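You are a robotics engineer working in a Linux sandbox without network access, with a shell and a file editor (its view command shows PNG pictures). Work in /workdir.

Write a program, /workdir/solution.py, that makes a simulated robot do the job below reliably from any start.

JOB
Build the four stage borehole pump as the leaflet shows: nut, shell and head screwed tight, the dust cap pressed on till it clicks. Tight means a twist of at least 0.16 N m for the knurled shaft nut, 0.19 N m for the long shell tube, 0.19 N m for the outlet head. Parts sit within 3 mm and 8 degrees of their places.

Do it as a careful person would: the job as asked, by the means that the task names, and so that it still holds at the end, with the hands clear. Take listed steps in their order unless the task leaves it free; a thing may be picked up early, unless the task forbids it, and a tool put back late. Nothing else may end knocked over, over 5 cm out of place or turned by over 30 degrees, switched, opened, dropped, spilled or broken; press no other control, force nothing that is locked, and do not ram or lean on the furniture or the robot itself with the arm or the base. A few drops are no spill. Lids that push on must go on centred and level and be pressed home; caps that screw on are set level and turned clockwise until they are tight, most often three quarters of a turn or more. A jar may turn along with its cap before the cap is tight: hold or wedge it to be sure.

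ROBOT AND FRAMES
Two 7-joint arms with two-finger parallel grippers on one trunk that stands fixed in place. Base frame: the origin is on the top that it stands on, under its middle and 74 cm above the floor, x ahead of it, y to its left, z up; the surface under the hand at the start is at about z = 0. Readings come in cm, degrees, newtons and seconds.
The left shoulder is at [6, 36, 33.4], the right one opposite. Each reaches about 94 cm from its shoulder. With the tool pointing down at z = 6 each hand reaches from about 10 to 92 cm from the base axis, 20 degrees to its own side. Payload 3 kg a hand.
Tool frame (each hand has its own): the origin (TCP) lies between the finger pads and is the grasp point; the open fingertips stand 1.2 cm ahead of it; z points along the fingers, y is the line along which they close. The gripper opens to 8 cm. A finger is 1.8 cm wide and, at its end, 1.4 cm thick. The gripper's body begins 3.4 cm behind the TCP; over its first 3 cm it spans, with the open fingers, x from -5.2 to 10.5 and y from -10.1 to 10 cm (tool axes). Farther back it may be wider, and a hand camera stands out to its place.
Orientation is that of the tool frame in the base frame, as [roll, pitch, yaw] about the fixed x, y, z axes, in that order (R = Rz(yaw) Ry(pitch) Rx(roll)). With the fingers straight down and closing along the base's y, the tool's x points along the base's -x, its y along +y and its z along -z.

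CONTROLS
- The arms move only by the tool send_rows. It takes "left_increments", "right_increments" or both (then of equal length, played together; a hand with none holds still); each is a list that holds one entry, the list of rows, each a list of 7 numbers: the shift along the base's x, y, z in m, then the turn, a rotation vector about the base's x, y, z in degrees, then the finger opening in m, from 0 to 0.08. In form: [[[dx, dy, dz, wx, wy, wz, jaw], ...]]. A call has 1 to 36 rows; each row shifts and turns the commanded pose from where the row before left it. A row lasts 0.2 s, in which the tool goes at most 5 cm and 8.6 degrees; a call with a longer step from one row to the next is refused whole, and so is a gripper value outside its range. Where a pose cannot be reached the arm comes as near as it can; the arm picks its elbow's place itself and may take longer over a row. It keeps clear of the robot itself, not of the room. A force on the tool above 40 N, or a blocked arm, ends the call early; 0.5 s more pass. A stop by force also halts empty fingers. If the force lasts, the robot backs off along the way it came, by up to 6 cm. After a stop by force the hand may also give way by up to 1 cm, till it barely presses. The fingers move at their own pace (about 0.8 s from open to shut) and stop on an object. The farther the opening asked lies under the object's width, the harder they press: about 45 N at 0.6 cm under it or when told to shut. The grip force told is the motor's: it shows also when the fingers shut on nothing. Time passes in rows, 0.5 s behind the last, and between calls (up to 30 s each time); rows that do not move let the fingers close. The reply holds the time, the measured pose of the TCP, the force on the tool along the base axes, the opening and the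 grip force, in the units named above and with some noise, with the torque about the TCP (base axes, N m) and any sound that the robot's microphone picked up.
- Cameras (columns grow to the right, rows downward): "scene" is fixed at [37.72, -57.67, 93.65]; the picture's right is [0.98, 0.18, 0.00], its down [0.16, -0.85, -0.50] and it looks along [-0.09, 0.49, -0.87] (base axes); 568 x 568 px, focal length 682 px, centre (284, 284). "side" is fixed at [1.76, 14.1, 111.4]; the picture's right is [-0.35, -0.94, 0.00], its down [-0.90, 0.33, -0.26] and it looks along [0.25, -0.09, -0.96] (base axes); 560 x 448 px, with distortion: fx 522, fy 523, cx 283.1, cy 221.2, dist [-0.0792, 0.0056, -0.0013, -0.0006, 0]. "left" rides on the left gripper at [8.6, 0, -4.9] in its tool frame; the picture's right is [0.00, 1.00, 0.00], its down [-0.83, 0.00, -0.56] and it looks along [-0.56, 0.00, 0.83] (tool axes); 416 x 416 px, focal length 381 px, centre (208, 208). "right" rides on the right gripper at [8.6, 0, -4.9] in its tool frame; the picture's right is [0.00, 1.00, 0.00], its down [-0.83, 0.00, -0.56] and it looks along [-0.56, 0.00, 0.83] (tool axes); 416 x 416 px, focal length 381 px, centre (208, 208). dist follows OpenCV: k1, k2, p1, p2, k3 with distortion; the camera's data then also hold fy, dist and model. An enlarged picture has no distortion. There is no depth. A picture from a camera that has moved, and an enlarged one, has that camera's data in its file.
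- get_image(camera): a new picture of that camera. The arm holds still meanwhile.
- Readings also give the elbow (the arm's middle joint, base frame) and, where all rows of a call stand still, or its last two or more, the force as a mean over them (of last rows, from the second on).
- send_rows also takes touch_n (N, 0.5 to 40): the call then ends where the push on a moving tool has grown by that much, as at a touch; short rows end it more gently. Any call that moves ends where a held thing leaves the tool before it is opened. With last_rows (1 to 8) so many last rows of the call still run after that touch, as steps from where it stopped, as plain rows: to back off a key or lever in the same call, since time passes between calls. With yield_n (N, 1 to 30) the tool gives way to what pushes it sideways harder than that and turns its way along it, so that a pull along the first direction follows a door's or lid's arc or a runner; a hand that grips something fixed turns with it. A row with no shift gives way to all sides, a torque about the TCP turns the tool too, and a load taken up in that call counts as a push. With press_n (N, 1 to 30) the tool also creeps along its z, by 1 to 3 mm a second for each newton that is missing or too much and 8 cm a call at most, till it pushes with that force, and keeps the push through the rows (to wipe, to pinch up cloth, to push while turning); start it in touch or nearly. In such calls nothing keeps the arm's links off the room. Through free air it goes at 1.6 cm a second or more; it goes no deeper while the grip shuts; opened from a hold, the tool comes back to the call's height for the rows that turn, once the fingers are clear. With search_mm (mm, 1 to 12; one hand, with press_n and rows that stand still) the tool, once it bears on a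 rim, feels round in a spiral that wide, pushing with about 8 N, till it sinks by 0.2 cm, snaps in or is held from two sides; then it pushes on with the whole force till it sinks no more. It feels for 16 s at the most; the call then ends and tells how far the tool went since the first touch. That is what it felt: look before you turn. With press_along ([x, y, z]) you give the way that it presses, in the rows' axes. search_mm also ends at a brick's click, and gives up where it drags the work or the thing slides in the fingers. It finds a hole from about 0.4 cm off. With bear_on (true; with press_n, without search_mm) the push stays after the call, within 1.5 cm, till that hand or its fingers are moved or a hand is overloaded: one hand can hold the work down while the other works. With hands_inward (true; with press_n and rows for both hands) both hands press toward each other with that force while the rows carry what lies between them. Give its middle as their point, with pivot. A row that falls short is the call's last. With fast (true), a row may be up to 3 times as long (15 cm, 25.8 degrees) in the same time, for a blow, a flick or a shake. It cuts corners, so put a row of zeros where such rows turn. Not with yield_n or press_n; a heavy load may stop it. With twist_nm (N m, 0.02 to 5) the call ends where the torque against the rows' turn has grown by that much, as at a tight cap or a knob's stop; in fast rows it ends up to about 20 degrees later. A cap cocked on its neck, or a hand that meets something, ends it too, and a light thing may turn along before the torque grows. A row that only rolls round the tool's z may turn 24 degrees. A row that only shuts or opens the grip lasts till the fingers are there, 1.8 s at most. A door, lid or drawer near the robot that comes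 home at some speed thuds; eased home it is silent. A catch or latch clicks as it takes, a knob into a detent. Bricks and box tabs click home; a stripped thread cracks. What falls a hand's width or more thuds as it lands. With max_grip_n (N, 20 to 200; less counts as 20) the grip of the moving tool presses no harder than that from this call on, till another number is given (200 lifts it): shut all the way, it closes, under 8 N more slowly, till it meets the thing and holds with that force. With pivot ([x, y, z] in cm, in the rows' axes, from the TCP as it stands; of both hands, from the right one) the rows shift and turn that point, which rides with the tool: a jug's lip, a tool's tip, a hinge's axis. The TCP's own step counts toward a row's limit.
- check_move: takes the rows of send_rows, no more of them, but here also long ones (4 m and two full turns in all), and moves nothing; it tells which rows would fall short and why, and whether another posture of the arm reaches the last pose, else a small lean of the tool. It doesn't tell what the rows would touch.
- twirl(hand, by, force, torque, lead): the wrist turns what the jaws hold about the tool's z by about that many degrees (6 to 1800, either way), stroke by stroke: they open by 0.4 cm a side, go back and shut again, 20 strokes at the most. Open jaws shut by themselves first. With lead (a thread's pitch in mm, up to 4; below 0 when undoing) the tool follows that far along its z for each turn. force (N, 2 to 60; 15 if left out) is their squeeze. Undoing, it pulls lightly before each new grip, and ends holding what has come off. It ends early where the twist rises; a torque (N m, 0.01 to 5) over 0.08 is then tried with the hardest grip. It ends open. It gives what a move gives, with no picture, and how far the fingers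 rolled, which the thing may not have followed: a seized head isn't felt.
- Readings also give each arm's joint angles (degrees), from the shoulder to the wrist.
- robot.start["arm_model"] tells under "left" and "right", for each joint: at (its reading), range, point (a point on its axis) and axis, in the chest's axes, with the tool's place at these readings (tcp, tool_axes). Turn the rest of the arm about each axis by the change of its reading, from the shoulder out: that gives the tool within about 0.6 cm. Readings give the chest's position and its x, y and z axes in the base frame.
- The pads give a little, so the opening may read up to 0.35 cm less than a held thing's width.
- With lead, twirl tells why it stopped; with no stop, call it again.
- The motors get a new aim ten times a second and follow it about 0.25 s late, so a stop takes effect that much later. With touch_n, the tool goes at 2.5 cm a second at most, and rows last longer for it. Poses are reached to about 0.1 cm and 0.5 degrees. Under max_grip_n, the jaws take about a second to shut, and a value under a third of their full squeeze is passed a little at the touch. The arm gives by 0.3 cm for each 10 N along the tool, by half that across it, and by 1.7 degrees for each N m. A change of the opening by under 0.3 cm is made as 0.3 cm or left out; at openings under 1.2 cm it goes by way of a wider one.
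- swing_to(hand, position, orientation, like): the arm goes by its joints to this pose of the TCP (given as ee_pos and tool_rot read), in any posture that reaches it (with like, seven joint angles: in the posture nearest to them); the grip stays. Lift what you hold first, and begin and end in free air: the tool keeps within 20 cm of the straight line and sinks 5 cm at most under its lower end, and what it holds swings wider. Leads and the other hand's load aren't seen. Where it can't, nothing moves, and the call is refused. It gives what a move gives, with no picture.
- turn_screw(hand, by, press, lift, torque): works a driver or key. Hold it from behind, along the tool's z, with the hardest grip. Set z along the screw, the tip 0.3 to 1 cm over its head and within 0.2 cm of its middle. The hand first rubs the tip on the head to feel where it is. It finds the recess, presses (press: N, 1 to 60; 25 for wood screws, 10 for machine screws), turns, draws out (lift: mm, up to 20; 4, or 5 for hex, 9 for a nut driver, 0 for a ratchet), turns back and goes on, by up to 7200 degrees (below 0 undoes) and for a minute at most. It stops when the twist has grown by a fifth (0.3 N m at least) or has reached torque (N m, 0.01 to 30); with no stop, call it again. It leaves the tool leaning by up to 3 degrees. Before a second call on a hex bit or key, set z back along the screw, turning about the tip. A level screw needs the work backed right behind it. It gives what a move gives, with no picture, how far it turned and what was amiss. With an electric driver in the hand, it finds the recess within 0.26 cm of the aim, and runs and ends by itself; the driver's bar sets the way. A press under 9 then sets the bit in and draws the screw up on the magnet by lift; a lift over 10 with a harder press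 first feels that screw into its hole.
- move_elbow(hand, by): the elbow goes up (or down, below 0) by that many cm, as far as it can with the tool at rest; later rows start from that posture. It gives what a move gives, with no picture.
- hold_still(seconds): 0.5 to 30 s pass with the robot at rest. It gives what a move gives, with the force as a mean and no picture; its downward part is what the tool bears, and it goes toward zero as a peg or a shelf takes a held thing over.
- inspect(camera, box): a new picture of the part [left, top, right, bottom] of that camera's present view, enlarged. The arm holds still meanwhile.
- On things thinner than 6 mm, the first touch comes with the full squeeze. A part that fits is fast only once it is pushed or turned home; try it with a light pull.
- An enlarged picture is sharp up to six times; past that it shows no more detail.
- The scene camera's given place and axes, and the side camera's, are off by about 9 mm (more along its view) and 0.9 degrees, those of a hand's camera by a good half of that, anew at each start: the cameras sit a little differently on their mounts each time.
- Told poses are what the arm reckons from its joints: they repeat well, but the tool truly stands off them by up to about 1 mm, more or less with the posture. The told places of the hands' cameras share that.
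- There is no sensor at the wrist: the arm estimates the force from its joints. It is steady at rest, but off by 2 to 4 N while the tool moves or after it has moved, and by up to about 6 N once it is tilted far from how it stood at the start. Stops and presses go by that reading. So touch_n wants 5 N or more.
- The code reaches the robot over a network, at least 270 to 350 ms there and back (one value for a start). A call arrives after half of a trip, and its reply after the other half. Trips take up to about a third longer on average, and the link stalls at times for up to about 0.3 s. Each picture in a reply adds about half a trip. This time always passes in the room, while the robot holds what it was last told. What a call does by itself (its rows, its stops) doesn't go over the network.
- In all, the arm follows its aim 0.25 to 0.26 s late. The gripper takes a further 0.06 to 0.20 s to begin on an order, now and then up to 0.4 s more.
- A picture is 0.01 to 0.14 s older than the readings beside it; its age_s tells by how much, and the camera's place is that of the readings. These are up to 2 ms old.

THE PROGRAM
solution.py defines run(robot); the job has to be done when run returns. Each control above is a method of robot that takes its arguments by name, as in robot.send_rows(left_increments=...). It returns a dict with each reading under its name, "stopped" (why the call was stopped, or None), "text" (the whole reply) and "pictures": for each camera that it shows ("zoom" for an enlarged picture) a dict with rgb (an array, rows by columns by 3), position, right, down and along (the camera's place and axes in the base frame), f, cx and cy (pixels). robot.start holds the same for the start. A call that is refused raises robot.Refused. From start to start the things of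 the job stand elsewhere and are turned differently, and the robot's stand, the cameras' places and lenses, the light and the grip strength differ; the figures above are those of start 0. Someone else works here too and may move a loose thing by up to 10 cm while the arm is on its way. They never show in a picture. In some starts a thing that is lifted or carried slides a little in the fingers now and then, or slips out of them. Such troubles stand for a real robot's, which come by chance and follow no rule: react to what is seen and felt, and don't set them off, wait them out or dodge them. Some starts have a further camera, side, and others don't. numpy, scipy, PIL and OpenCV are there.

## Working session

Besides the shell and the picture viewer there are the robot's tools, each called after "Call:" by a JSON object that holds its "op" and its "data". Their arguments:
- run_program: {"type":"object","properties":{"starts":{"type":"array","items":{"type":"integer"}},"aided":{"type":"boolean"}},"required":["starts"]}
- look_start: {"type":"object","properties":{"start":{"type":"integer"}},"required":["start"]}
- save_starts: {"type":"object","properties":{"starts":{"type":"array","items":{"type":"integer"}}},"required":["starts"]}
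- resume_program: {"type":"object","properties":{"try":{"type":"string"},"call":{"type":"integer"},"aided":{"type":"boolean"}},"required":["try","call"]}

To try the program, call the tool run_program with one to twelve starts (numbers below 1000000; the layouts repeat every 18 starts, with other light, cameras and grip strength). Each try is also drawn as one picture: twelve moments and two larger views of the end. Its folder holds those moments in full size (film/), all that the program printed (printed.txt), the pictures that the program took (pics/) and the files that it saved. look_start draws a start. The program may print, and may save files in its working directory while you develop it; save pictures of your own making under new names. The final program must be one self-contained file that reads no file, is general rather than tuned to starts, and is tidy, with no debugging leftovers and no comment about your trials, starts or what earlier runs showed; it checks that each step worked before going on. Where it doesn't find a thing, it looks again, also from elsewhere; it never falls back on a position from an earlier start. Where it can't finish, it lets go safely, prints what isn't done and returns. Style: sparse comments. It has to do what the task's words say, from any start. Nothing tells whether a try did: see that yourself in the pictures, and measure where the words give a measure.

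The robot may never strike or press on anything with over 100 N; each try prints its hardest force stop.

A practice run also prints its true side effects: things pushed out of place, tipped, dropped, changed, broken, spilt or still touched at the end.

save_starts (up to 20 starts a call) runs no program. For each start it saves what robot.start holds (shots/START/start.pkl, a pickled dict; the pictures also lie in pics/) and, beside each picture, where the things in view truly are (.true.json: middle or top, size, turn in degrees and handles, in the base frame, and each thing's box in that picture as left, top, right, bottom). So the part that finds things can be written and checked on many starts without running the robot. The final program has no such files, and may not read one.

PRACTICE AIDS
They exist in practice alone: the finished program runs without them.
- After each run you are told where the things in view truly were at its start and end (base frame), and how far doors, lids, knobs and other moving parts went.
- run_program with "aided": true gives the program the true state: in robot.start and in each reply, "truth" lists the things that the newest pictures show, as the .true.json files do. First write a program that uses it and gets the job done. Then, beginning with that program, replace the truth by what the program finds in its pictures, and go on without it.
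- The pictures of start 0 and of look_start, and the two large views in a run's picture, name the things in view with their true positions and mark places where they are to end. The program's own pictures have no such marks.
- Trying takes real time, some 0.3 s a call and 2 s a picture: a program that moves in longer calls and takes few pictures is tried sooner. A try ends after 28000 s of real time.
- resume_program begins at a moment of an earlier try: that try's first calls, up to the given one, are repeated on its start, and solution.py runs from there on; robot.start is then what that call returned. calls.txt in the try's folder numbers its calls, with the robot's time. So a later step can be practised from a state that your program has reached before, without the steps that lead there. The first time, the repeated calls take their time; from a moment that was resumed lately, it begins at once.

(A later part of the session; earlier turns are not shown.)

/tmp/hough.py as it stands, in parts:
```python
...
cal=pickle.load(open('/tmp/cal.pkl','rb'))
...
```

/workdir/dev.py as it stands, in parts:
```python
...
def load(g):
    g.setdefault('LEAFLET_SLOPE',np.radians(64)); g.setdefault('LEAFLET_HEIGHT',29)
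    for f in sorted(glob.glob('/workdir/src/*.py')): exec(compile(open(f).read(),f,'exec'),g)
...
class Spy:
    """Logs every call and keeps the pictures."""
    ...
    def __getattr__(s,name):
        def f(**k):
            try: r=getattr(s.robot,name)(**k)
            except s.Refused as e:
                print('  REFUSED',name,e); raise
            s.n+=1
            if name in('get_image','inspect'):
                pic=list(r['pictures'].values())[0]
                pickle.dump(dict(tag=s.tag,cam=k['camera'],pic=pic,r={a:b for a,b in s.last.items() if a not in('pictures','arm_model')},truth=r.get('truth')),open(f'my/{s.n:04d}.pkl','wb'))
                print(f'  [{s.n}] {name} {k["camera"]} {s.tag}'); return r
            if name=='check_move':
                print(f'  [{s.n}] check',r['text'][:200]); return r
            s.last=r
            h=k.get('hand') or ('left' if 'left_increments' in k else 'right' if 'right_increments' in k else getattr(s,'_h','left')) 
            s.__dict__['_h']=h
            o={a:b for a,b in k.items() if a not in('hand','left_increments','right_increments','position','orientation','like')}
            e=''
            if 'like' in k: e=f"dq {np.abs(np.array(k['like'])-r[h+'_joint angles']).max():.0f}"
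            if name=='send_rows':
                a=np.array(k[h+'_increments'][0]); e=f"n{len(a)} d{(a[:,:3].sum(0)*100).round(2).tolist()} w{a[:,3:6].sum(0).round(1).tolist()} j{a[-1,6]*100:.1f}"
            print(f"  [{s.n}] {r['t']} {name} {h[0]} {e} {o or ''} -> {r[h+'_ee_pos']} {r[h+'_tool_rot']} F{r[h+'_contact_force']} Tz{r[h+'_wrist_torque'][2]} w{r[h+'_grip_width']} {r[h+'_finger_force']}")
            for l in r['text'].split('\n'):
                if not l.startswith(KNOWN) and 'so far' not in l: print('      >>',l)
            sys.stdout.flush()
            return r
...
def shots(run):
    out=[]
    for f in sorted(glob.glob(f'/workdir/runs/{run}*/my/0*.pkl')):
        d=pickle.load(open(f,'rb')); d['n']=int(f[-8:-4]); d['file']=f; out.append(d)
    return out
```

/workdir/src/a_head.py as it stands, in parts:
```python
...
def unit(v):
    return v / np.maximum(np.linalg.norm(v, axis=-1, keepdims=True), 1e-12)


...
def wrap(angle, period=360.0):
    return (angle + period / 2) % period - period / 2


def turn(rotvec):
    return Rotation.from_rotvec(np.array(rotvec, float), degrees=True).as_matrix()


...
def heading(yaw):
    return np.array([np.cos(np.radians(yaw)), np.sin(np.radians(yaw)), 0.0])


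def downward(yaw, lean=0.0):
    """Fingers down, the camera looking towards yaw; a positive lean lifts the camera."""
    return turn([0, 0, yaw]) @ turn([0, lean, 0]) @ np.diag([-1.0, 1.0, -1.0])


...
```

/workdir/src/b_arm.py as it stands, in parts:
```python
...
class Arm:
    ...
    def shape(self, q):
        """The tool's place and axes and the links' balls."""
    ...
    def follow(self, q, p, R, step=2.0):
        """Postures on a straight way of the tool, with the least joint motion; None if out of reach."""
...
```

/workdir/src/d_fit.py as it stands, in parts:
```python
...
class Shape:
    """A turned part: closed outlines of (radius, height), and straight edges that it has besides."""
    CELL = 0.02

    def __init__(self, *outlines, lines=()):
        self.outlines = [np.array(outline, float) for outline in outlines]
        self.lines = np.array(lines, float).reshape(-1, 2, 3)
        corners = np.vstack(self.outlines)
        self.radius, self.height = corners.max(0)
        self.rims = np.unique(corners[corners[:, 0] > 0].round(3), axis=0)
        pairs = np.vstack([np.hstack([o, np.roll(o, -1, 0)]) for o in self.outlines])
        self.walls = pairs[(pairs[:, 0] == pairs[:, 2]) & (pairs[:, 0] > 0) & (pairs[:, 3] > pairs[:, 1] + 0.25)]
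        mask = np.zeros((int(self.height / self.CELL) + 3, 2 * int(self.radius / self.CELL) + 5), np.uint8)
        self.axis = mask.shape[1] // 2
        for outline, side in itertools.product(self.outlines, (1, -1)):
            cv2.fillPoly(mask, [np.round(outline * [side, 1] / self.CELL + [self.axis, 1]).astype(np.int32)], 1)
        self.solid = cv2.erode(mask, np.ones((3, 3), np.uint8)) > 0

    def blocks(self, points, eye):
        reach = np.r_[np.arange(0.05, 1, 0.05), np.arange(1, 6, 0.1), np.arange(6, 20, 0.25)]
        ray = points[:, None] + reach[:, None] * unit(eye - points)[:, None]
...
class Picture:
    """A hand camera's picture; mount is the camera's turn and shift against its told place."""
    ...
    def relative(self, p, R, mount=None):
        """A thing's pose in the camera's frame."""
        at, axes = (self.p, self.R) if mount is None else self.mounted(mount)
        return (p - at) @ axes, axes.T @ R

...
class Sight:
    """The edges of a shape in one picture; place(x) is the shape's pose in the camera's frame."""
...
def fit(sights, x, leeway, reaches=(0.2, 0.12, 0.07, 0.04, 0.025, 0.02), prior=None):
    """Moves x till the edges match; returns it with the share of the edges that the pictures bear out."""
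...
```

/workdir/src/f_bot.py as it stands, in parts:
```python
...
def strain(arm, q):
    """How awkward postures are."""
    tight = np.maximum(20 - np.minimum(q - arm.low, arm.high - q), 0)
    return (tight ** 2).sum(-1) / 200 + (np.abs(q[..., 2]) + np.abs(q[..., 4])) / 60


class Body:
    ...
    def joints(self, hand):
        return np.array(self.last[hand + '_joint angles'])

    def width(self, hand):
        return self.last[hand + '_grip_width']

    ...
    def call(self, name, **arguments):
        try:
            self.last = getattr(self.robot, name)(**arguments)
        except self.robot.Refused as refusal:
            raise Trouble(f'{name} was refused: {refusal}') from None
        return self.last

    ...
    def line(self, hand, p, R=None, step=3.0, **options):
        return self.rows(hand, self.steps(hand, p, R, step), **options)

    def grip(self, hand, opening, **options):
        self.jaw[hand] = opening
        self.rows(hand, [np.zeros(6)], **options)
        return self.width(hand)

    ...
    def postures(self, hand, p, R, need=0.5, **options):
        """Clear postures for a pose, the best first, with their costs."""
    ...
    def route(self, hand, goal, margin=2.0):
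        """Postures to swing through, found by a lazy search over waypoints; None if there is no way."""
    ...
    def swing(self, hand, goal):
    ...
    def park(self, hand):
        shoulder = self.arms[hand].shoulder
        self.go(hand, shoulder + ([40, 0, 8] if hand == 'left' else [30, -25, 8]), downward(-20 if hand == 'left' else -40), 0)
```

View /workdir/v/a.png

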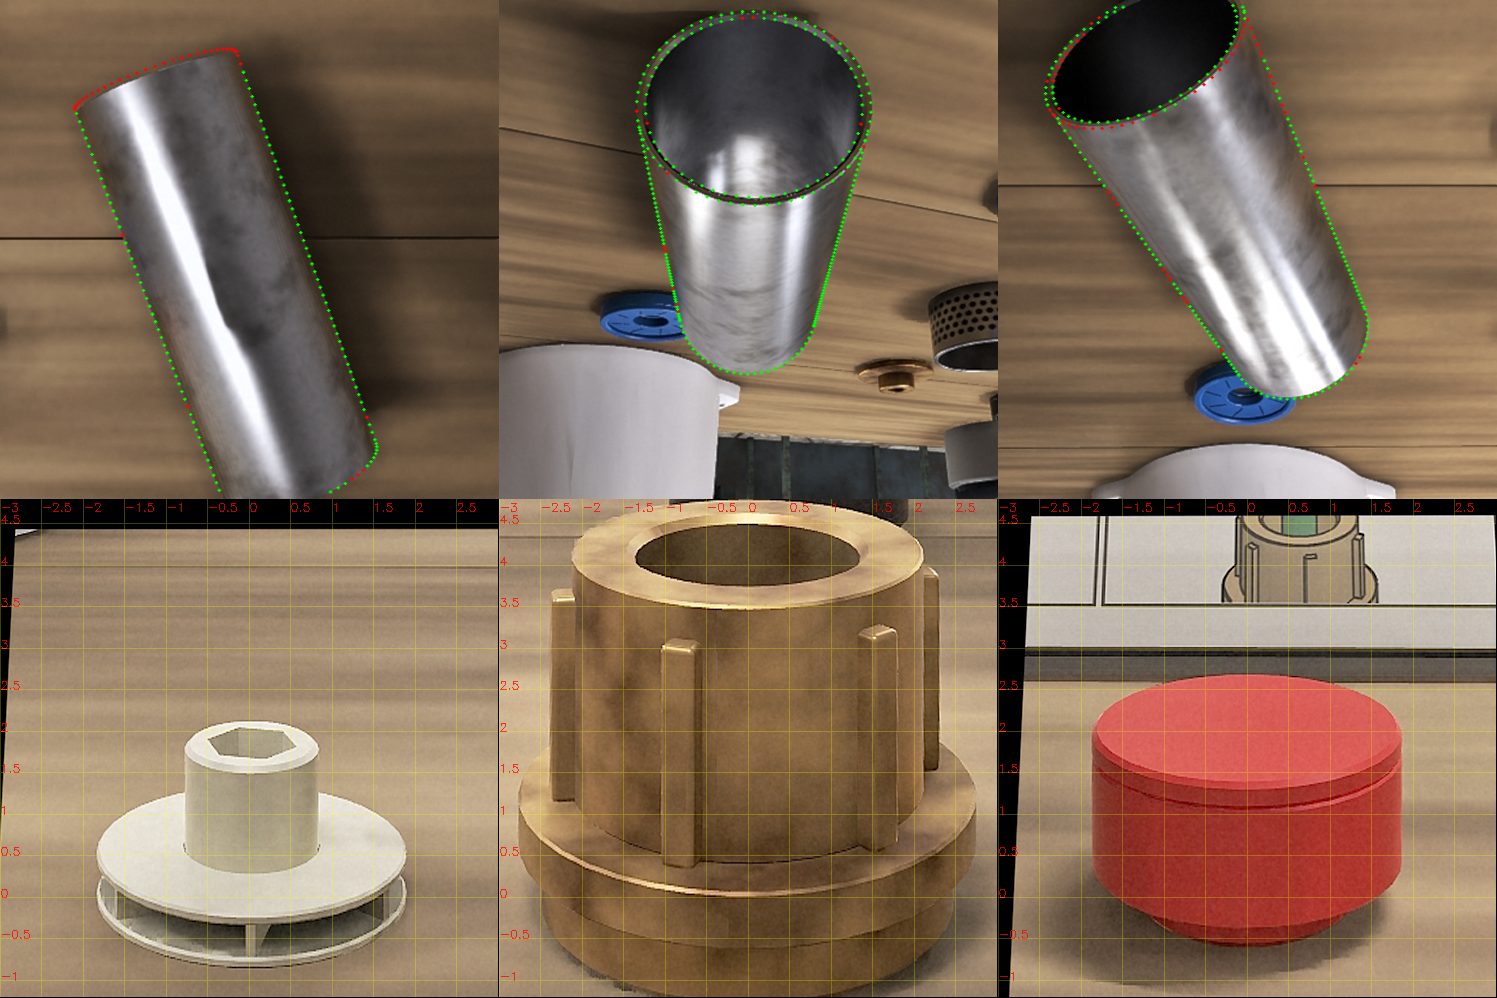

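```bash
cd /workdir; python3 - <<'E'
s=open('src/d_fit.py').read()
s=s.replace('''    """A turned part: closed outlines of (radius, height), and straight edges that it has besides."""
    CELL = 0.02

    def __init__(self, *outlines, lines=()):
        self.outlines = [np.array(outline, float) for outline in outlines]
        self.lines = np.array(lines, float).reshape(-1, 2, 3)
        corners = np.vstack(self.outlines)
        self.radius, self.height = corners.max(0)
        self.rims = np.unique(corners[corners[:, 0] > 0].round(3), axis=0)
        pairs = np.vstack([np.hstack([o, np.roll(o, -1, 0)]) for o in self.outlines])
        self.walls = pairs[(pairs[:, 0] == pairs[:, 2]) & (pairs[:, 0] > 0) & (pairs[:, 3] > pairs[:, 1] + 0.25)]
''','''    """A turned part: closed outlines of (radius, height) and straight edges; nothing within core is round."""
    CELL = 0.02

    def __init__(self, *outlines, lines=(), core=0.0):
        self.outlines = [np.array(outline, float) for outline in outlines]
        self.lines = np.array(lines, float).reshape(-1, 2, 3)
        corners = np.vstack(self.outlines)
        self.radius, self.height = corners.max(0)
        self.rims = np.unique(corners[(corners[:, 0] > 0) & (corners[:, 0] != core)].round(3), axis=0)
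        pairs = np.vstack([np.hstack([o, np.roll(o, -1, 0)]) for o in self.outlines])
        pairs = pairs[(pairs[:, 0] > 0) & (pairs[:, 0] != core)]
        self.walls = pairs[(pairs[:, 0] == pairs[:, 2]) & (pairs[:, 3] > pairs[:, 1] + 0.25)]
''').replace("nothing within core is round","at the radius core it is hexagonal")
open('src/d_fit.py','w').write(s)
open('src/e_parts.py','w').write('''# ---------------------------------------------------------------- the parts

def polygon(radius, z, sides=6, phase=0.0):
    corners = [radius * heading(phase + 360 * i / sides) + z * UP for i in range(sides + 1)]
    return list(zip(corners, corners[1:]))


def ring(inner, outer, low, high):
    return [(inner, low), (outer, low), (outer, high), (inner, high)]


def dish(bore, floor, top):
    return [(bore, 0), (2.0, 0), (2.03, 0.25), (2.46, 0.25), (2.46, top), (2.2, top), (2.1, top - 0.07), (2.1, floor), (bore, floor)]


SEAT, STAGE, SHAFT_TOP, TUBE_LENGTH = 6.73, 2.1, 18.2, 13.4
BASE_OUTLINE = [(0, 0.7), (2.82, 0.7), (2.82, 2.9), (2.46, 2.9), (2.46, 6.9), (2.38, 6.98), (2.18, 6.98), (2.1, 6.9), (2.1, SEAT), (0, SEAT)]
SHAFT_OUTLINE = [(0, SEAT), (0.45, SEAT), (0.45, 15.95), (0.4, 16.03), (0.4, 18.04), (0.3, SHAFT_TOP), (0, SHAFT_TOP)]
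PLATE = polygon(5.5 * 2 ** 0.5, 0.7, 4, 45)
BASE = Shape(BASE_OUTLINE, SHAFT_OUTLINE, lines=PLATE, core=0.45)
SHAFT = Shape(SHAFT_OUTLINE, lines=polygon(0.52, 15.87) + [(a, a - 6 * UP) for a, _ in polygon(0.52, 15.87)], core=0.45)
SHAPES = {
    'sleeve': Shape(ring(2.52, 2.7, 0, 2.79)),
    'bowl': Shape(dish(1.0, 0.5, 1.6)),
    'impeller': Shape([(0.5, 0), (1.84, 0), (1.84, 0.55), (0.8, 0.55), (0.8, 1.76), (0.5, 1.8)], lines=polygon(0.575, 1.8), core=0.5),
    'diffuser': Shape(dish(0.87, 0.75, 1.0)),
    'bearing': Shape([(0.56, 0), (2.0, 0), (2.03, 0.25), (2.35, 0.25), (2.35, 0.51), (1.1, 0.51), (1.1, 1.4), (0.56, 1.4)]),
    'nut': Shape(ring(0.44, 1.23, 0, 1.2)),
    'tube': Shape(ring(2.53, 2.74, 0, TUBE_LENGTH)),
    'head': Shape([(0.88, 0), (2.48, 0), (2.48, 0.8), (2.74, 0.8), (2.74, 1.36), (2.1, 1.36), (2.1, 4.2), (1.46, 4.2), (1.35, 4.1),
                   (1.35, 1.4), (0.88, 1.4)]),
    'valve': Shape([(0, 0), (0.8, 0), (0.8, 0.6), (1.21, 0.6), (1.21, 0.92), (0.6, 0.92), (0.6, 4.19), (0, 4.19)]),
    'cap': Shape([(0, 0), (1.3, 0), (1.3, 0.5), (1.85, 0.5), (1.85, 2.07), (0, 2.07)]),
}


''')
E
cat > /tmp/t.py <<'E'
exec(open('/tmp/hough.py').read())
import time
S={d['tag']:d for d in dev.shots('005')}
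out={}
for h in HANDS:
    tags=[t for t in S if t.startswith(h+'_')]
    pics=[Picture(S[t]['pic'],np.zeros(6)) for t in tags]
    t0=time.time()
    sights=[Sight(p,BASE,lambda x,p=p:p.relative(x[:3],np.eye(3),x[3:])) for p in pics]
    x0=cal[h].copy(); x0[2]=0
    x,s=fit(sights,x0,[1,1,.3,1,1,1,1,1,1],(.1,.07,.04,.03,.02))
    print(h,len(pics),x,s,time.time()-t0); out[h]=x
    for sel in ([0,1,2,3],[0,1,2,5,6],[0,1,2]):
        pics=[Picture(S[f'{h}_all{i}']['pic'],np.zeros(6)) for i in sel if f'{h}_all{i}' in S]
        t0=time.time()
        sights=[Sight(p,BASE,lambda x,p=p:p.relative(x[:3],np.eye(3),x[3:])) for p in pics]
        y,s=fit(sights,[38.2,4.2,0,0,0,0,0,0,0],[1,1,.1,1,1,1,1,1,1],(.6,.4,.3,.2,.12,.07,.04,.03))
        print('  ',len(pics),y,s,time.time()-t0)
    pics=[Picture(S[t]['pic'],x[3:]) for t in tags if 'top' in t]
    for p in pics[:5]:
        r=[]
        for yaw in range(-30,30,5):
            q=Sight(p,SHAFT,lambda v:p.relative(v[:3],turn([0,0,v[3]])))
            v,s=fit([q],[*x[:3],yaw],[.1,.1,.1,.01],(.04,.02,.015)); r.append(s)
        print(np.round(r,2))
pickle.dump(out,open('/tmp/cal.pkl','wb'))
E
python3 - < /tmp/t.py
```

```text
left 30 [38.486  3.962 -0.001 -0.166  0.614  0.026  0.237  0.101 -0.51 ] 0.6007327151347792 3.6920056343078613
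   4 [38.486  3.958 -0.005 -0.399  0.548  0.189  0.259 -0.021 -0.65 ] 0.6066226925821542 0.503044605255127
   5 [38.493  3.955 -0.066 -0.283  0.573  0.162  0.251  0.009 -0.524] 0.5849111950323883 0.6242141723632812
   3 [38.492  3.958 -0.004 -0.414  0.555  0.197  0.258 -0.023 -0.659] 0.617805073128853 0.3786129951477051
[0.47 0.42 0.39 0.38 0.41 0.45 0.62 0.42 0.25 0.21 0.31 0.38]
[0.27 0.34 0.44 0.49 0.52 0.55 0.67 0.47 0.36 0.3  0.29 0.26]
[0.31 0.31 0.32 0.32 0.35 0.41 0.66 0.47 0.38 0.41 0.38 0.33]
[0.34 0.32 0.29 0.3  0.34 0.39 0.54 0.37 0.3  0.25 0.34 0.36]
[0.28 0.32 0.34 0.35 0.37 0.41 0.67 0.39 0.36 0.36 0.33 0.31]
right 30 [38.404  3.926 -0.018 -0.083 -0.383 -0.224 -0.182  0.037  0.504] 0.6010014230796127 3.40191388130188
   4 [38.402  3.93   0.    -0.279 -0.395 -0.006 -0.192 -0.041  0.38 ] 0.6362551087804688 0.5181803703308105
   5 [38.412  3.942 -0.018 -0.337 -0.388 -0.014 -0.188 -0.063  0.402] 0.6442710212713634 0.5902884006500244
   3 [38.417  3.934  0.003 -0.338 -0.429  0.072 -0.185 -0.054  0.385] 0.643933118535405 0.4127390384674072
[0.41 0.41 0.44 0.42 0.26 0.43 0.73 0.51 0.42 0.37 0.39 0.4 ]
[0.29 0.28 0.29 0.31 0.38 0.43 0.47 0.45 0.34 0.29 0.31 0.29]
[0.39 0.21 0.31 0.23 0.29 0.47 0.7  0.55 0.51 0.49 0.48 0.43]
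[0.36 0.39 0.44 0.41 0.36 0.39 0.67 0.49 0.38 0.34 0.31 0.33]
[0.28 0.3  0.31 0.32 0.33 0.41 0.69 0.41 0.32 0.39 0.28 0.24]
```

```bash
cd /workdir; cat > xp.py <<'E'
# experiment helpers (start 0, known calibration)
import pickle
np.set_printoptions(precision=2,suppress=True,linewidth=170)
CAL=pickle.load(open('/tmp/cal.pkl','rb'))
class T:
    def __init__(s,kind,x,y): s.kind=kind; s.p=np.array([x,y,0.]); s.shape=SHAPES[kind]
    def posts(s):
        if s.kind=='tube': return [(*(s.p+t*heading(20))[:2],3,5.5) for t in(-5,-2.5,0,2.5,5)]
        return [(*s.p[:2],s.shape.radius,s.shape.height)]
def things0():
    L=dict(sleeve=[(25.7,20.9)],bowl=[(27.6,3.3),(35.1,14.2),(11.3,6.8),(11.4,-8.1)],impeller=[(35,-4.5),(47.3,-5.7),(27.2,-25.3),(37.9,-36.4)],
      diffuser=[(41.3,-17.5),(36.2,25.2),(19.4,36),(3.7,-21.6)],bearing=[(14,19)],nut=[(40.8,-8.4)],tube=[(34.2,36.35)],head=[(26.8,-8.9)],valve=[(32.7,-17.5)],cap=[(45.8,14.8)])
    return {k:[T(k,*p) for p in v] for k,v in L.items()}
def view_pose(target,az,el,dist):
    R=downward(az,el-55.8); along=R@CAMERA_AXES[:,2]
    return np.array(target)-along*dist-R@CAMERA_AT,R
class X(Body):
    def __init__(s,robot,gone=()):
        super().__init__(robot); s.T=things0()
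        for k in gone: s.T[k].pop(0)
        s.room.things=[t for v in s.T.values() for t in v]
        s.room.wall_y=61; s.room.leaflet=(53,-18,26); s.room.pump=[(38.45,3.95,7.8,1.2),(38.45,3.95,2.8,7),(38.45,3.95,.5,18.3)]
        s.B={h:CAL[h][:3].copy() for h in HANDS}; s.mount={h:CAL[h][3:] for h in HANDS}
    def snap(s,h,tag,P=None,half=None):
        s.call('hold_still',seconds=.5); s.robot.tag=tag
        if P is None: r=s.robot.get_image(camera=h)
        else:
            p,R=s.pose(h); q=(R@CAMERA_AXES).T@(np.array(P)-p-R@CAMERA_AT)
            u,v=208+380.6*q[:2]/q[2]; hh=min(208,max(35,380.6*half/q[2])); u,v=np.clip([u,v],hh,416-hh)
            r=s.robot.inspect(camera=h,box=[int(x) for x in(u-hh,v-hh,u+hh,v+hh)])
        pic=Picture(list(r['pictures'].values())[0],s.mount[h]); R=pic.told[1]@CAMERA_AXES.T
        pic.tool=pic.told[0]-R@CAMERA_AT,R
        pic.truth=r.get('truth')
        return pic
    def truth(s,pic):
        for t in pic.truth or []:
            c=t.get('middle') or t.get('top')
            if c and np.hypot(c[0]-38.45,c[1]-3.95)<3: print('    TRUE',{k:v for k,v in t.items() if k not in('box','size','picture','camera')})
    def fingers(s,pic,h):
        w=s.width(h)/2; p,R=pic.tool
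        def hidden(seen):
            a=(pic.p-p)@R; b=(pic.p+seen@pic.R.T-p)@R
            t=np.linspace(.5,1,26)[:,None,None]; q=a+t*(b-a)
            return ((abs(q[...,0])<1.1)&(abs(q[...,1])>w-.15)&(abs(q[...,1])<w+2.8)&(q[...,2]<1.4)).any(0)
        return hidden
    def locate(s,h,t,pic):
        best=None
        for yaw in (range(0,60,10) if t.kind=='impeller' else [0]):
            q=Sight(pic,t.shape,lambda x:pic.relative(x[:3],turn([0,0,x[3]])),s.fingers(pic,h))
            x,sup=fit([q],[*t.p,yaw],[1,1,.1,20],(.3,.2,.12,.07,.04,.03))
            if best is None or sup>best[0]: best=sup,x
        print('  located',t.kind,best); t.p=best[1][:3]; t.yaw=best[1][3]
    def in_hand(s,h,t,pic):
        p,R=pic.tool; c=UP*t.shape.height/2
        def pose(x):
            Q=turn(x[3:])@t.hR; return t.hp+t.hR@c+x[:3]-Q@c,Q
        def place(x):
            a,Q=pose(x); return pic.relative(p+R@a,R@Q)
        q=Sight(pic,t.shape,place,s.fingers(pic,h))
        x,sup=fit([q],np.zeros(6),[.5,.2,.5,3,8,8],(.15,.1,.06,.04,.025,.015))
        t.hp,t.hR=pose(x); print('  in hand',x,round(sup,2),'->',t.hp)
    def to(s,h,pic,aim,p,R,**k):
        return s.line(h,aim[0]+p-pic.tool[0],R@pic.tool[1].T@aim[1],**k)
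    def pick(s,h,t,z,dia,lean=0,force=200):
        best=None
        for yaw in range(-180,180,20):
            R=downward(yaw,lean); q,c=s.postures(h,t.p+z*UP,R,0.05,skip=t,opening=min(8,dia+1.6))
            for q0,c0 in list(zip(q,c))[:3]:
                if best and c0>best[0]: break
                way=s.arms[h].follow(q0,t.p+z*UP-8*R[:,2],R)
                if way is not None and s.gap(h,way,t,min(8,dia+1.6)).min()>0: best=c0,R,way[-1]
        _,R,q=best; s.grip(h,min(8,dia+1.6)); s.swing(h,q)
        pic=s.snap(h,'over_'+t.kind,t.p+UP*t.shape.height/2,t.shape.radius+1.2); s.locate(h,t,pic)
        s.to(h,pic,s.aim[h],t.p+z*UP,R,step=1.5); s.grip(h,0,max_grip_n=force)
        s.room.things.remove(t); s.T[t.kind].remove(t)
        t.hp,t.hR=R.T@(-z*UP),R.T@turn([0,0,t.yaw])
        s.line(h,s.aim[h][0]+8*UP,step=2)
        s.load[h]=np.array([[*(t.hp+t.hR[:,2]*t.shape.height/2),t.shape.radius+.2]])
    def held_to(s,h,t,z,yaw):
        """tool pose that has the part's bottom at z on the axis, the tool's yaw about as given"""
        R=downward(yaw); u=R@t.hR[:,2]; ax=np.cross(u,UP); R=turn(unit(ax)*np.degrees(np.arctan2(np.linalg.norm(ax),u[2])))@R
        if t.kind=='impeller':
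            Q=R@t.hR; R=turn([0,0,-wrap(np.degrees(np.arctan2(Q[1,0],Q[0,0])),60)])@R
        return s.B[h]+z*UP-R@t.hp,R
    def over(s,h,t,z,yaw):
        s.go(h,*s.held_to(h,t,z+2,yaw))
        pic=s.snap(h,'held_'+t.kind); aim=s.aim[h]; s.in_hand(h,t,pic)
        q=Sight(pic,BASE,lambda x:pic.relative(x,np.eye(3)),s.fingers(pic,h)); print('  base',fit([q],s.B[h],[.2,.2,.05],(.1,.06,.04,.03)))
        return lambda z,**k:s.to(h,pic,aim,*s.held_to(h,t,z,yaw),**k)
E
cat > solution.py <<'E'
import sys; sys.path.insert(0,'/workdir')
import dev; dev.load(globals()); exec(open('/workdir/xp.py').read())
def run(robot):
    robot=dev.Spy(robot); b=X(robot)
    b.park('left'); b.park('right')
    G=dict(sleeve=(3.2,5.4),bowl=(1.7,4.92),impeller=(2.0,1.6),diffuser=(1.42,4.92),bearing=(1.85,2.2))
    cur=None
    for kind in ['sleeve']+['bowl','impeller','diffuser']*4+['bearing']:
        t=b.T[kind][0]; h='left' if t.p[1]>5 else 'right'; print('==',kind,h)
        if cur and cur!=h: b.park(cur)
        cur=h; yaw=-40 if h=='left' else 40
        b.pick(h,t,*G[kind])
        to=b.over(h,t,18.8,yaw)
        to(18.8); to(15.3-G[kind][0] if kind!='bearing' else 15.4,step=1,touch_n=8)
        b.grip(h,G[kind][1]+1.2); b.load[h]=None
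        b.line(h,b.aim[h][0]*[1,1,0]+23*UP)
        b.truth(b.snap(h,'after_'+kind,b.B[h]+11*UP,6.5))
    b.go(h,*view_pose(b.B[h]+11*UP,150*np.sign(yaw)*0+yaw*3,12,25)); b.snap(h,'side',b.B[h]+11*UP,8)
E

```

```text
(no output)
```

Call:
{"op": "run_program", "data": {"starts": [0], "aided": true}}

```text
start 0: the program crashed; ended at 22 s after 11 calls; force stops 0; side effects: bp strainer is still touched; picture: runs/006_start0/film.png
truly, at the start (base frame, cm): strainer sleeve middle [25.7, 20.9, 1.4], turned -80.0 degrees; stage bowl middle [11.4, -8.1, 0.8], turned 74.0 degrees; stage impeller middle [47.3, -5.7, 0.9], turned 15.0 degrees; diffuser plate middle [19.4, 36.0, 0.5], turned 58.0 degrees; stage bowl middle [27.6, 3.3, 0.8], turned -58.0 degrees; stage impeller middle [37.9, -36.4, 0.9], turned -25.0 degrees; diffuser plate middle [36.2, 25.2, 0.5], turned 114.0 degrees; stage bowl middle [35.1, 14.2, 0.8], turned 64.0 degrees; stage impeller middle [27.2, -25.3, 0.9], turned 167.0 degrees; diffuser plate middle [3.7, -21.6, 0.5], turned -147.0 degrees; stage bowl middle [11.3, 6.8, 0.8], turned -146.0 degrees; stage impeller middle [35.0, -4.5, 0.9], turned -165.0 degrees; diffuser plate middle [41.3, -17.5, 0.5], turned -23.0 degrees; top bearing middle [14.0, 19.0, 0.7], turned 58.0 degrees; check valve middle [32.7, -17.5, 2.1], turned -96.0 degrees; knurled shaft nut middle [40.8, -8.4, 0.6], turned -108.0 degrees
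truly, at the end (base frame, cm): strainer sleeve middle [25.7, 20.9, 9.4], turned -80.0 degrees; stage bowl middle [11.4, -8.1, 0.8], turned 74.0 degrees; stage impeller middle [47.3, -5.7, 0.9], turned 15.0 degrees; diffuser plate middle [19.4, 36.0, 0.5], turned 58.0 degrees; stage bowl middle [27.6, 3.3, 0.8], turned -58.0 degrees; stage impeller middle [37.9, -36.4, 0.9], turned -25.0 degrees; diffuser plate middle [36.2, 25.2, 0.5], turned 114.0 degrees; stage bowl middle [35.1, 14.2, 0.8], turned 64.0 degrees; stage impeller middle [27.2, -25.3, 0.9], turned 167.0 degrees; diffuser plate middle [3.7, -21.6, 0.5], turned -147.0 degrees; stage bowl middle [11.3, 6.8, 0.8], turned -146.0 degrees; stage impeller middle [35.0, -4.5, 0.9], turned -165.0 degrees; diffuser plate middle [41.3, -17.5, 0.5], turned -23.0 degrees; top bearing middle [14.0, 19.0, 0.7], turned 58.0 degrees; check valve middle [32.7, -17.5, 2.1], turned -96.0 degrees; knurled shaft nut middle [40.8, -8.4, 0.6], turned -108.0 degrees
  [1] 1.6 swing_to l dq 0  -> [45.96, 35.99, 41.47] [-179.9, 0.3, 160.0] F[-3.2, 0.7, -0.1] Tz-0.01 w8.0 0.1
  [2] 4.3 swing_to r dq 1  -> [35.97, -61.02, 41.43] [-179.8, 0.0, 139.7] F[1.9, -0.3, -0.9] Tz0.29 w8.0 0.0
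== sleeve left
  [3] 6.4 send_rows l n1 d[0.0, 0.0, 0.0] w[0.0, 0.0, 0.0] j7.0  -> [45.96, 35.99, 41.46] [-179.9, 0.2, 160.1] F[-3.3, 0.8, 0.1] Tz-0.03 w7.0 0.1
  [4] 9.0 swing_to l dq 7  -> [54.19, 16.46, 24.0] [-179.9, 0.0, 157.8] F[-2.0, 1.9, 0.0] Tz0.15 w7.0 0.1
  [5] 13.6 swing_to l dq 3  -> [25.66, 21.0, 11.2] [-179.9, -0.1, -160.0] F[-0.2, 1.3, 0.2] Tz0.1 w7.0 0.1
  [6] 14.9 hold_still l  {'seconds': 0.5} -> [25.69, 20.96, 11.19] [-179.9, -0.1, -160.0] F[-0.2, 1.2, 0.1] Tz0.1 w7.0 0.1
  [7] inspect left over_sleeve
  located sleeve (np.float64(0.6954934889693224), array([25.65, 20.89, -0.  ,  4.66]))
  [8] 17.7 send_rows l n6 d[-0.03, -0.07, -8.01] w[0.2, -0.0, -0.1] j7.0  -> [25.68, 20.86, 3.11] [179.7, 0.0, -159.8] F[-0.7, 0.7, -0.6] Tz0.05 w7.0 0.0
  [9] 19.7 send_rows l n1 d[0.0, 0.0, 0.0] w[0.0, 0.0, 0.0] j0.0 {'max_grip_n': 200} -> [25.71, 20.82, 3.16] [179.7, 0.2, -159.9] F[-1.0, 0.9, -1.5] Tz0.0 w5.18 45.0
  [10] 21.7 send_rows l n5 d[0.0, 0.0, 8.0] w[0.0, 0.0, 0.0] j0.0  -> [25.67, 20.88, 11.16] [179.7, 0.1, -159.9] F[-3.0, 0.7, -0.7] Tz-0.21 w5.18 44.6
  REFUSED swing_to it found no way there; nothing moved
Traceback (most recent call last):
  File "solution.py", line 13, in run
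    to=b.over(h,t,18.8,yaw)
  File "<string>", line 86, in over
  File "/workdir/src/f_bot.py", line 161, in go
    self.swing(hand, q[0])
    ~~~~~~~~~~^^^^^^^^^^^^
  File "/workdir/src/f_bot.py", line 151, in swing
    reply = self.call('swing_to', hand=hand, position=p.tolist(), orientation=angles.tolist(), like=q.tolist())
  File "/workdir/src/f_bot.py", line 39, in call
    raise Trouble(f'{name} was refused: {refusal}') from None
<run_path>.Trouble: swing_to was refused: it found no way there; nothing moved
```

```bash
cd /workdir; python3 - <<'E'
s=open('dev.py').read()
s=s.replace("print('  REFUSED',name,e); raise","print('  REFUSED',name,e,{a:np.round(b,1).tolist() for a,b in k.items() if a in('position','orientation','like')},s.last.get(k.get('hand','left')+'_joint angles')); raise")
open('dev.py','w').write(s)
E
cat runs/006_start0/calls.txt | cut -c1-250; ls runs/006_start0 runs/006_start0/my
cat > /tmp/t.py <<'E'
import dev; dev.load(globals()); exec(open('xp.py').read())
st=pickle.load(open('runs/006_start0/my/start.pkl','rb'))
class R: start=st
b=X(R(),['sleeve'])
d=dev.shots('006')[-1]; b.last=dict(d['r']); print(b.joints('left'))
q,c=b.postures('left',np.array([38.5,4,24]),downward(-40)); print(q[:3],c[:3]); print(b.route('left',q[0]))
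print(b.arms['left'].low,b.arms['left'].high)
E
python3 - < /tmp/t.py
```

```text
1 1.6 s swing_to
2 4.3 s swing_to
3 6.4 s send_rows
4 9.0 s swing_to
5 13.6 s swing_to
6 14.9 s hold_still
7 15.3 s inspect
8 17.7 s send_rows
9 19.7 s send_rows
10 21.7 s send_rows
runs/006_start0:
calls.txt
film
film.png
my
pics
printed.txt
solution.py

runs/006_start0/my:
0007.pkl
start.pkl
[-32.5  17.   81.2 155.9 140.5 -26.8 -75.4]
[[ 40.9   -8.11   3.65 142.81   0.72  45.28   4.  ]
 [ 54.35  -8.21  -9.83 142.81  -1.97  45.3    6.  ]
 [ 27.81  -8.45  16.76 142.79   3.41  45.35   2.  ]] [0.54 0.67 0.79]
[array([ 26.16, -25.5 ,  -4.45, 159.51,  -2.66,  45.96,   2.  ]), array([ 40.9 ,  -8.11,   3.65, 142.81,   0.72,  45.28,   4.  ])]
[-164.  -99. -164.    6. -164.  -33. -209.] [164.  99. 164. 174. 164. 179. 119.]
```

```bash
cd /workdir; python3 - <<'E'
s=open('xp.py').read()
s=s.replace('''    def pick(s,h,t,z,dia,lean=0,force=200):
        best=None
        for yaw in range(-180,180,20):''','''    def pick(s,t,z,dia,lean=0,force=200,hands=HANDS):
        best=None
        for h,yaw in itertools.product(hands,range(-180,180,20)):''').replace("best=c0,R,way[-1]\n        _,R,q=best;","best=c0,R,way[-1],h\n        _,R,q,h=best; print('==',t.kind,h,q,_)\n        if s.cur and s.cur!=h: s.park(s.cur)\n        s.cur=h\n        if 1:")
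s=s.replace("        s.load[h]=np.array([[*(t.hp+t.hR[:,2]*t.shape.height/2),t.shape.radius+.2]])\n","        s.load[h]=np.array([[*(t.hp+t.hR[:,2]*t.shape.height/2),t.shape.radius+.2]]); return h\n")
s=s.replace("super().__init__(robot); s.T","super().__init__(robot); s.cur=None; s.T")
s=s.replace("t.yaw=best[1][3]","t.yaw=best[1][3]*(t.kind=='impeller')")
s=s.replace("[.5,.2,.5,3,8,8]","[.5,.2,.5,3,8,8 if t.kind=='impeller' else .01]")
s=s.replace('''        if s.cur and s.cur!=h: s.park(s.cur)''','''        if s.cur and s.cur!=h: s.park(s.cur)''')
open('xp.py','w').write(s)
s=open('solution.py').read()
s=s.replace('''; h='left' if t.p[1]>5 else 'right'; print('==',kind,h)
        if cur and cur!=h: b.park(cur)
        cur=h; yaw=-40 if h=='left' else 40
        b.pick(h,t,*G[kind])''','''; h=b.pick(t,*G[kind]); yaw=-40 if h=='left' else 40''')
open('solution.py','w').write(s)
s=open('src/f_bot.py').read()
s=s.replace("(np.abs(q[..., 2]) + np.abs(q[..., 4])) / 60","(np.abs(q[..., 2]) + np.abs(q[..., 4])) / 60 + (q[..., 4] / 60) ** 2")
open('src/f_bot.py','w').write(s)
E
```

```text
(no output)
```

Call:
{"op": "run_program", "data": {"starts": [0], "aided": true}}

```text
start 0: the program crashed; ended at 108 s after 64 calls; force stops 0; side effects: none; picture: runs/007_start0/film.png
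truly, at the start (base frame, cm): strainer sleeve middle [25.7, 20.9, 1.4], turned -80.0 degrees; stage bowl middle [11.4, -8.1, 0.8], turned 74.0 degrees; stage impeller middle [47.3, -5.7, 0.9], turned 15.0 degrees; diffuser plate middle [19.4, 36.0, 0.5], turned 58.0 degrees; stage bowl middle [27.6, 3.3, 0.8], turned -58.0 degrees; stage impeller middle [37.9, -36.4, 0.9], turned -25.0 degrees; diffuser plate middle [36.2, 25.2, 0.5], turned 114.0 degrees; stage bowl middle [35.1, 14.2, 0.8], turned 64.0 degrees; stage impeller middle [27.2, -25.3, 0.9], turned 167.0 degrees; diffuser plate middle [3.7, -21.6, 0.5], turned -147.0 degrees; stage bowl middle [11.3, 6.8, 0.8], turned -146.0 degrees; stage impeller middle [35.0, -4.5, 0.9], turned -165.0 degrees; diffuser plate middle [41.3, -17.5, 0.5], turned -23.0 degrees; top bearing middle [14.0, 19.0, 0.7], turned 58.0 degrees; check valve middle [32.7, -17.5, 2.1], turned -96.0 degrees; knurled shaft nut middle [40.8, -8.4, 0.6], turned -108.0 degrees
truly, at the end (base frame, cm): strainer sleeve middle [38.5, 4.0, 4.4], turned -91.0 degrees; stage bowl middle [11.4, -8.1, 0.8], turned 74.0 degrees; stage impeller middle [47.3, -5.7, 0.9], turned 15.0 degrees; diffuser plate middle [19.4, 36.0, 0.5], turned 58.0 degrees; stage bowl middle [38.5, 4.0, 7.6], turned -34.0 degrees; stage impeller middle [37.9, -36.4, 0.9], turned -25.0 degrees; diffuser plate middle [36.2, 25.2, 0.5], turned 114.0 degrees; stage bowl middle [35.1, 14.2, 0.8], turned 64.0 degrees; stage impeller middle [27.2, -25.3, 0.9], turned 167.0 degrees; diffuser plate middle [3.7, -21.6, 0.5], turned -147.0 degrees; stage bowl middle [11.3, 6.8, 0.8], turned -146.0 degrees; stage impeller middle [38.5, 4.0, 8.2], turned 150.0 degrees;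 diffuser plate middle [41.3, -17.6, 0.5], turned -24.0 degrees; top bearing middle [14.0, 19.0, 0.7], turned 58.0 degrees; check valve middle [32.7, -17.5, 2.1], turned -96.0 degrees; knurled shaft nut middle [40.8, -8.4, 0.6], turned -108.0 degrees
.2, -164.1] F[0.7, -0.2, -0.1] Tz0.31 w1.46 44.9
  [52] 89.0 send_rows r n6 d[0.0, 0.0, -5.5] w[0.0, 0.0, 0.0] j0.0 {'touch_n': 8} -> [38.38, 3.92, 15.6] [-179.9, 0.4, -164.1] F[2.5, 2.2, 1.1] Tz0.44 w1.46 45.5
  [53] 90.7 send_rows r n1 d[0.0, 0.0, 0.0] w[0.0, 0.0, 0.0] j2.8  -> [38.38, 3.92, 15.56] [-179.7, 0.2, -164.1] F[-0.8, -1.8, -0.5] Tz0.39 w2.76 0.2
  [54] 92.2 send_rows r n3 d[0.0, 0.0, 7.53] w[0.0, 0.0, 0.0] j2.8  -> [38.23, 3.81, 22.99] [-179.7, 0.2, -164.1] F[1.3, -1.5, 0.2] Tz0.33 w2.76 0.1
  [55] 93.6 hold_still r  {'seconds': 0.5} -> [38.25, 3.83, 22.97] [-179.7, 0.2, -164.1] F[1.2, -1.6, 0.1] Tz0.33 w2.76 0.0
  [56] inspect right after_impeller
== diffuser right [ 27.2    5.6    0.44 156.3   -0.14  18.11  67.76] 0.3222255919346044
  [57] 96.3 send_rows r n1 d[0.0, 0.0, 0.0] w[0.0, 0.0, 0.0] j6.5  -> [38.25, 3.83, 22.96] [-179.7, 0.2, -164.1] F[1.2, -1.6, 0.3] Tz0.32 w6.56 0.0
  [58] 98.4 swing_to r dq 3  -> [50.1, -12.89, 14.4] [-179.8, -0.1, 139.8] F[-0.4, 0.1, -0.8] Tz0.31 w6.56 0.1
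  [59] 100.0 swing_to r dq 3  -> [41.31, -17.49, 9.43] [179.9, 0.0, 139.9] F[1.9, -0.7, -0.5] Tz0.44 w6.56 0.0
  [60] 101.3 hold_still r  {'seconds': 0.5} -> [41.32, -17.49, 9.43] [-179.9, -0.1, 139.9] F[1.9, -0.7, -0.5] Tz0.46 w6.56 0.1
  [61] inspect right over_diffuser
  located diffuser (np.float64(0.7612416569647765), array([ 41.16, -17.55,   0.06,  -0.23]))
  [62] 104.3 send_rows r n6 d[-0.07, -0.07, -7.93] w[0.1, -0.1, -0.0] j6.5  -> [41.25, -17.5, 1.49] [-179.9, -0.1, 139.9] F[1.2, -0.5, 0.2] Tz0.21 w6.56 0.0
  [63] 106.4 send_rows r n1 d[0.0, 0.0, 0.0] w[0.0, 0.0, 0.0] j0.0 {'max_grip_n': 200} -> [41.24, -17.51, 1.51] [-180.0, 0.0, 139.9] F[1.4, -0.6, 0.2] Tz0.2 w4.69 44.3
  [64] 108.0 send_rows r n5 d[0.0, 0.0, 8.0] w[0.0, 0.0, 0.0] j0.0  -> [41.19, -17.56, 7.75] [179.9, 0.1, 140.0] F[1.1, -2.8, 0.0] Tz0.31 w1.55 0.1
      >> stopped in row 4 (right hand): the held thing left the tool; the commanded pose is now the measured one
Traceback (most recent call last):
  File "solution.py", line 10, in run
    to=b.over(h,t,18.8,yaw)
  File "<string>", line 89, in over
  File "/workdir/src/f_bot.py", line 160, in go
    raise Trouble(f'the {hand} hand cannot get to {np.round(p)}')
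<run_path>.Trouble: the right hand cannot get to [38.  4. 22.]
```

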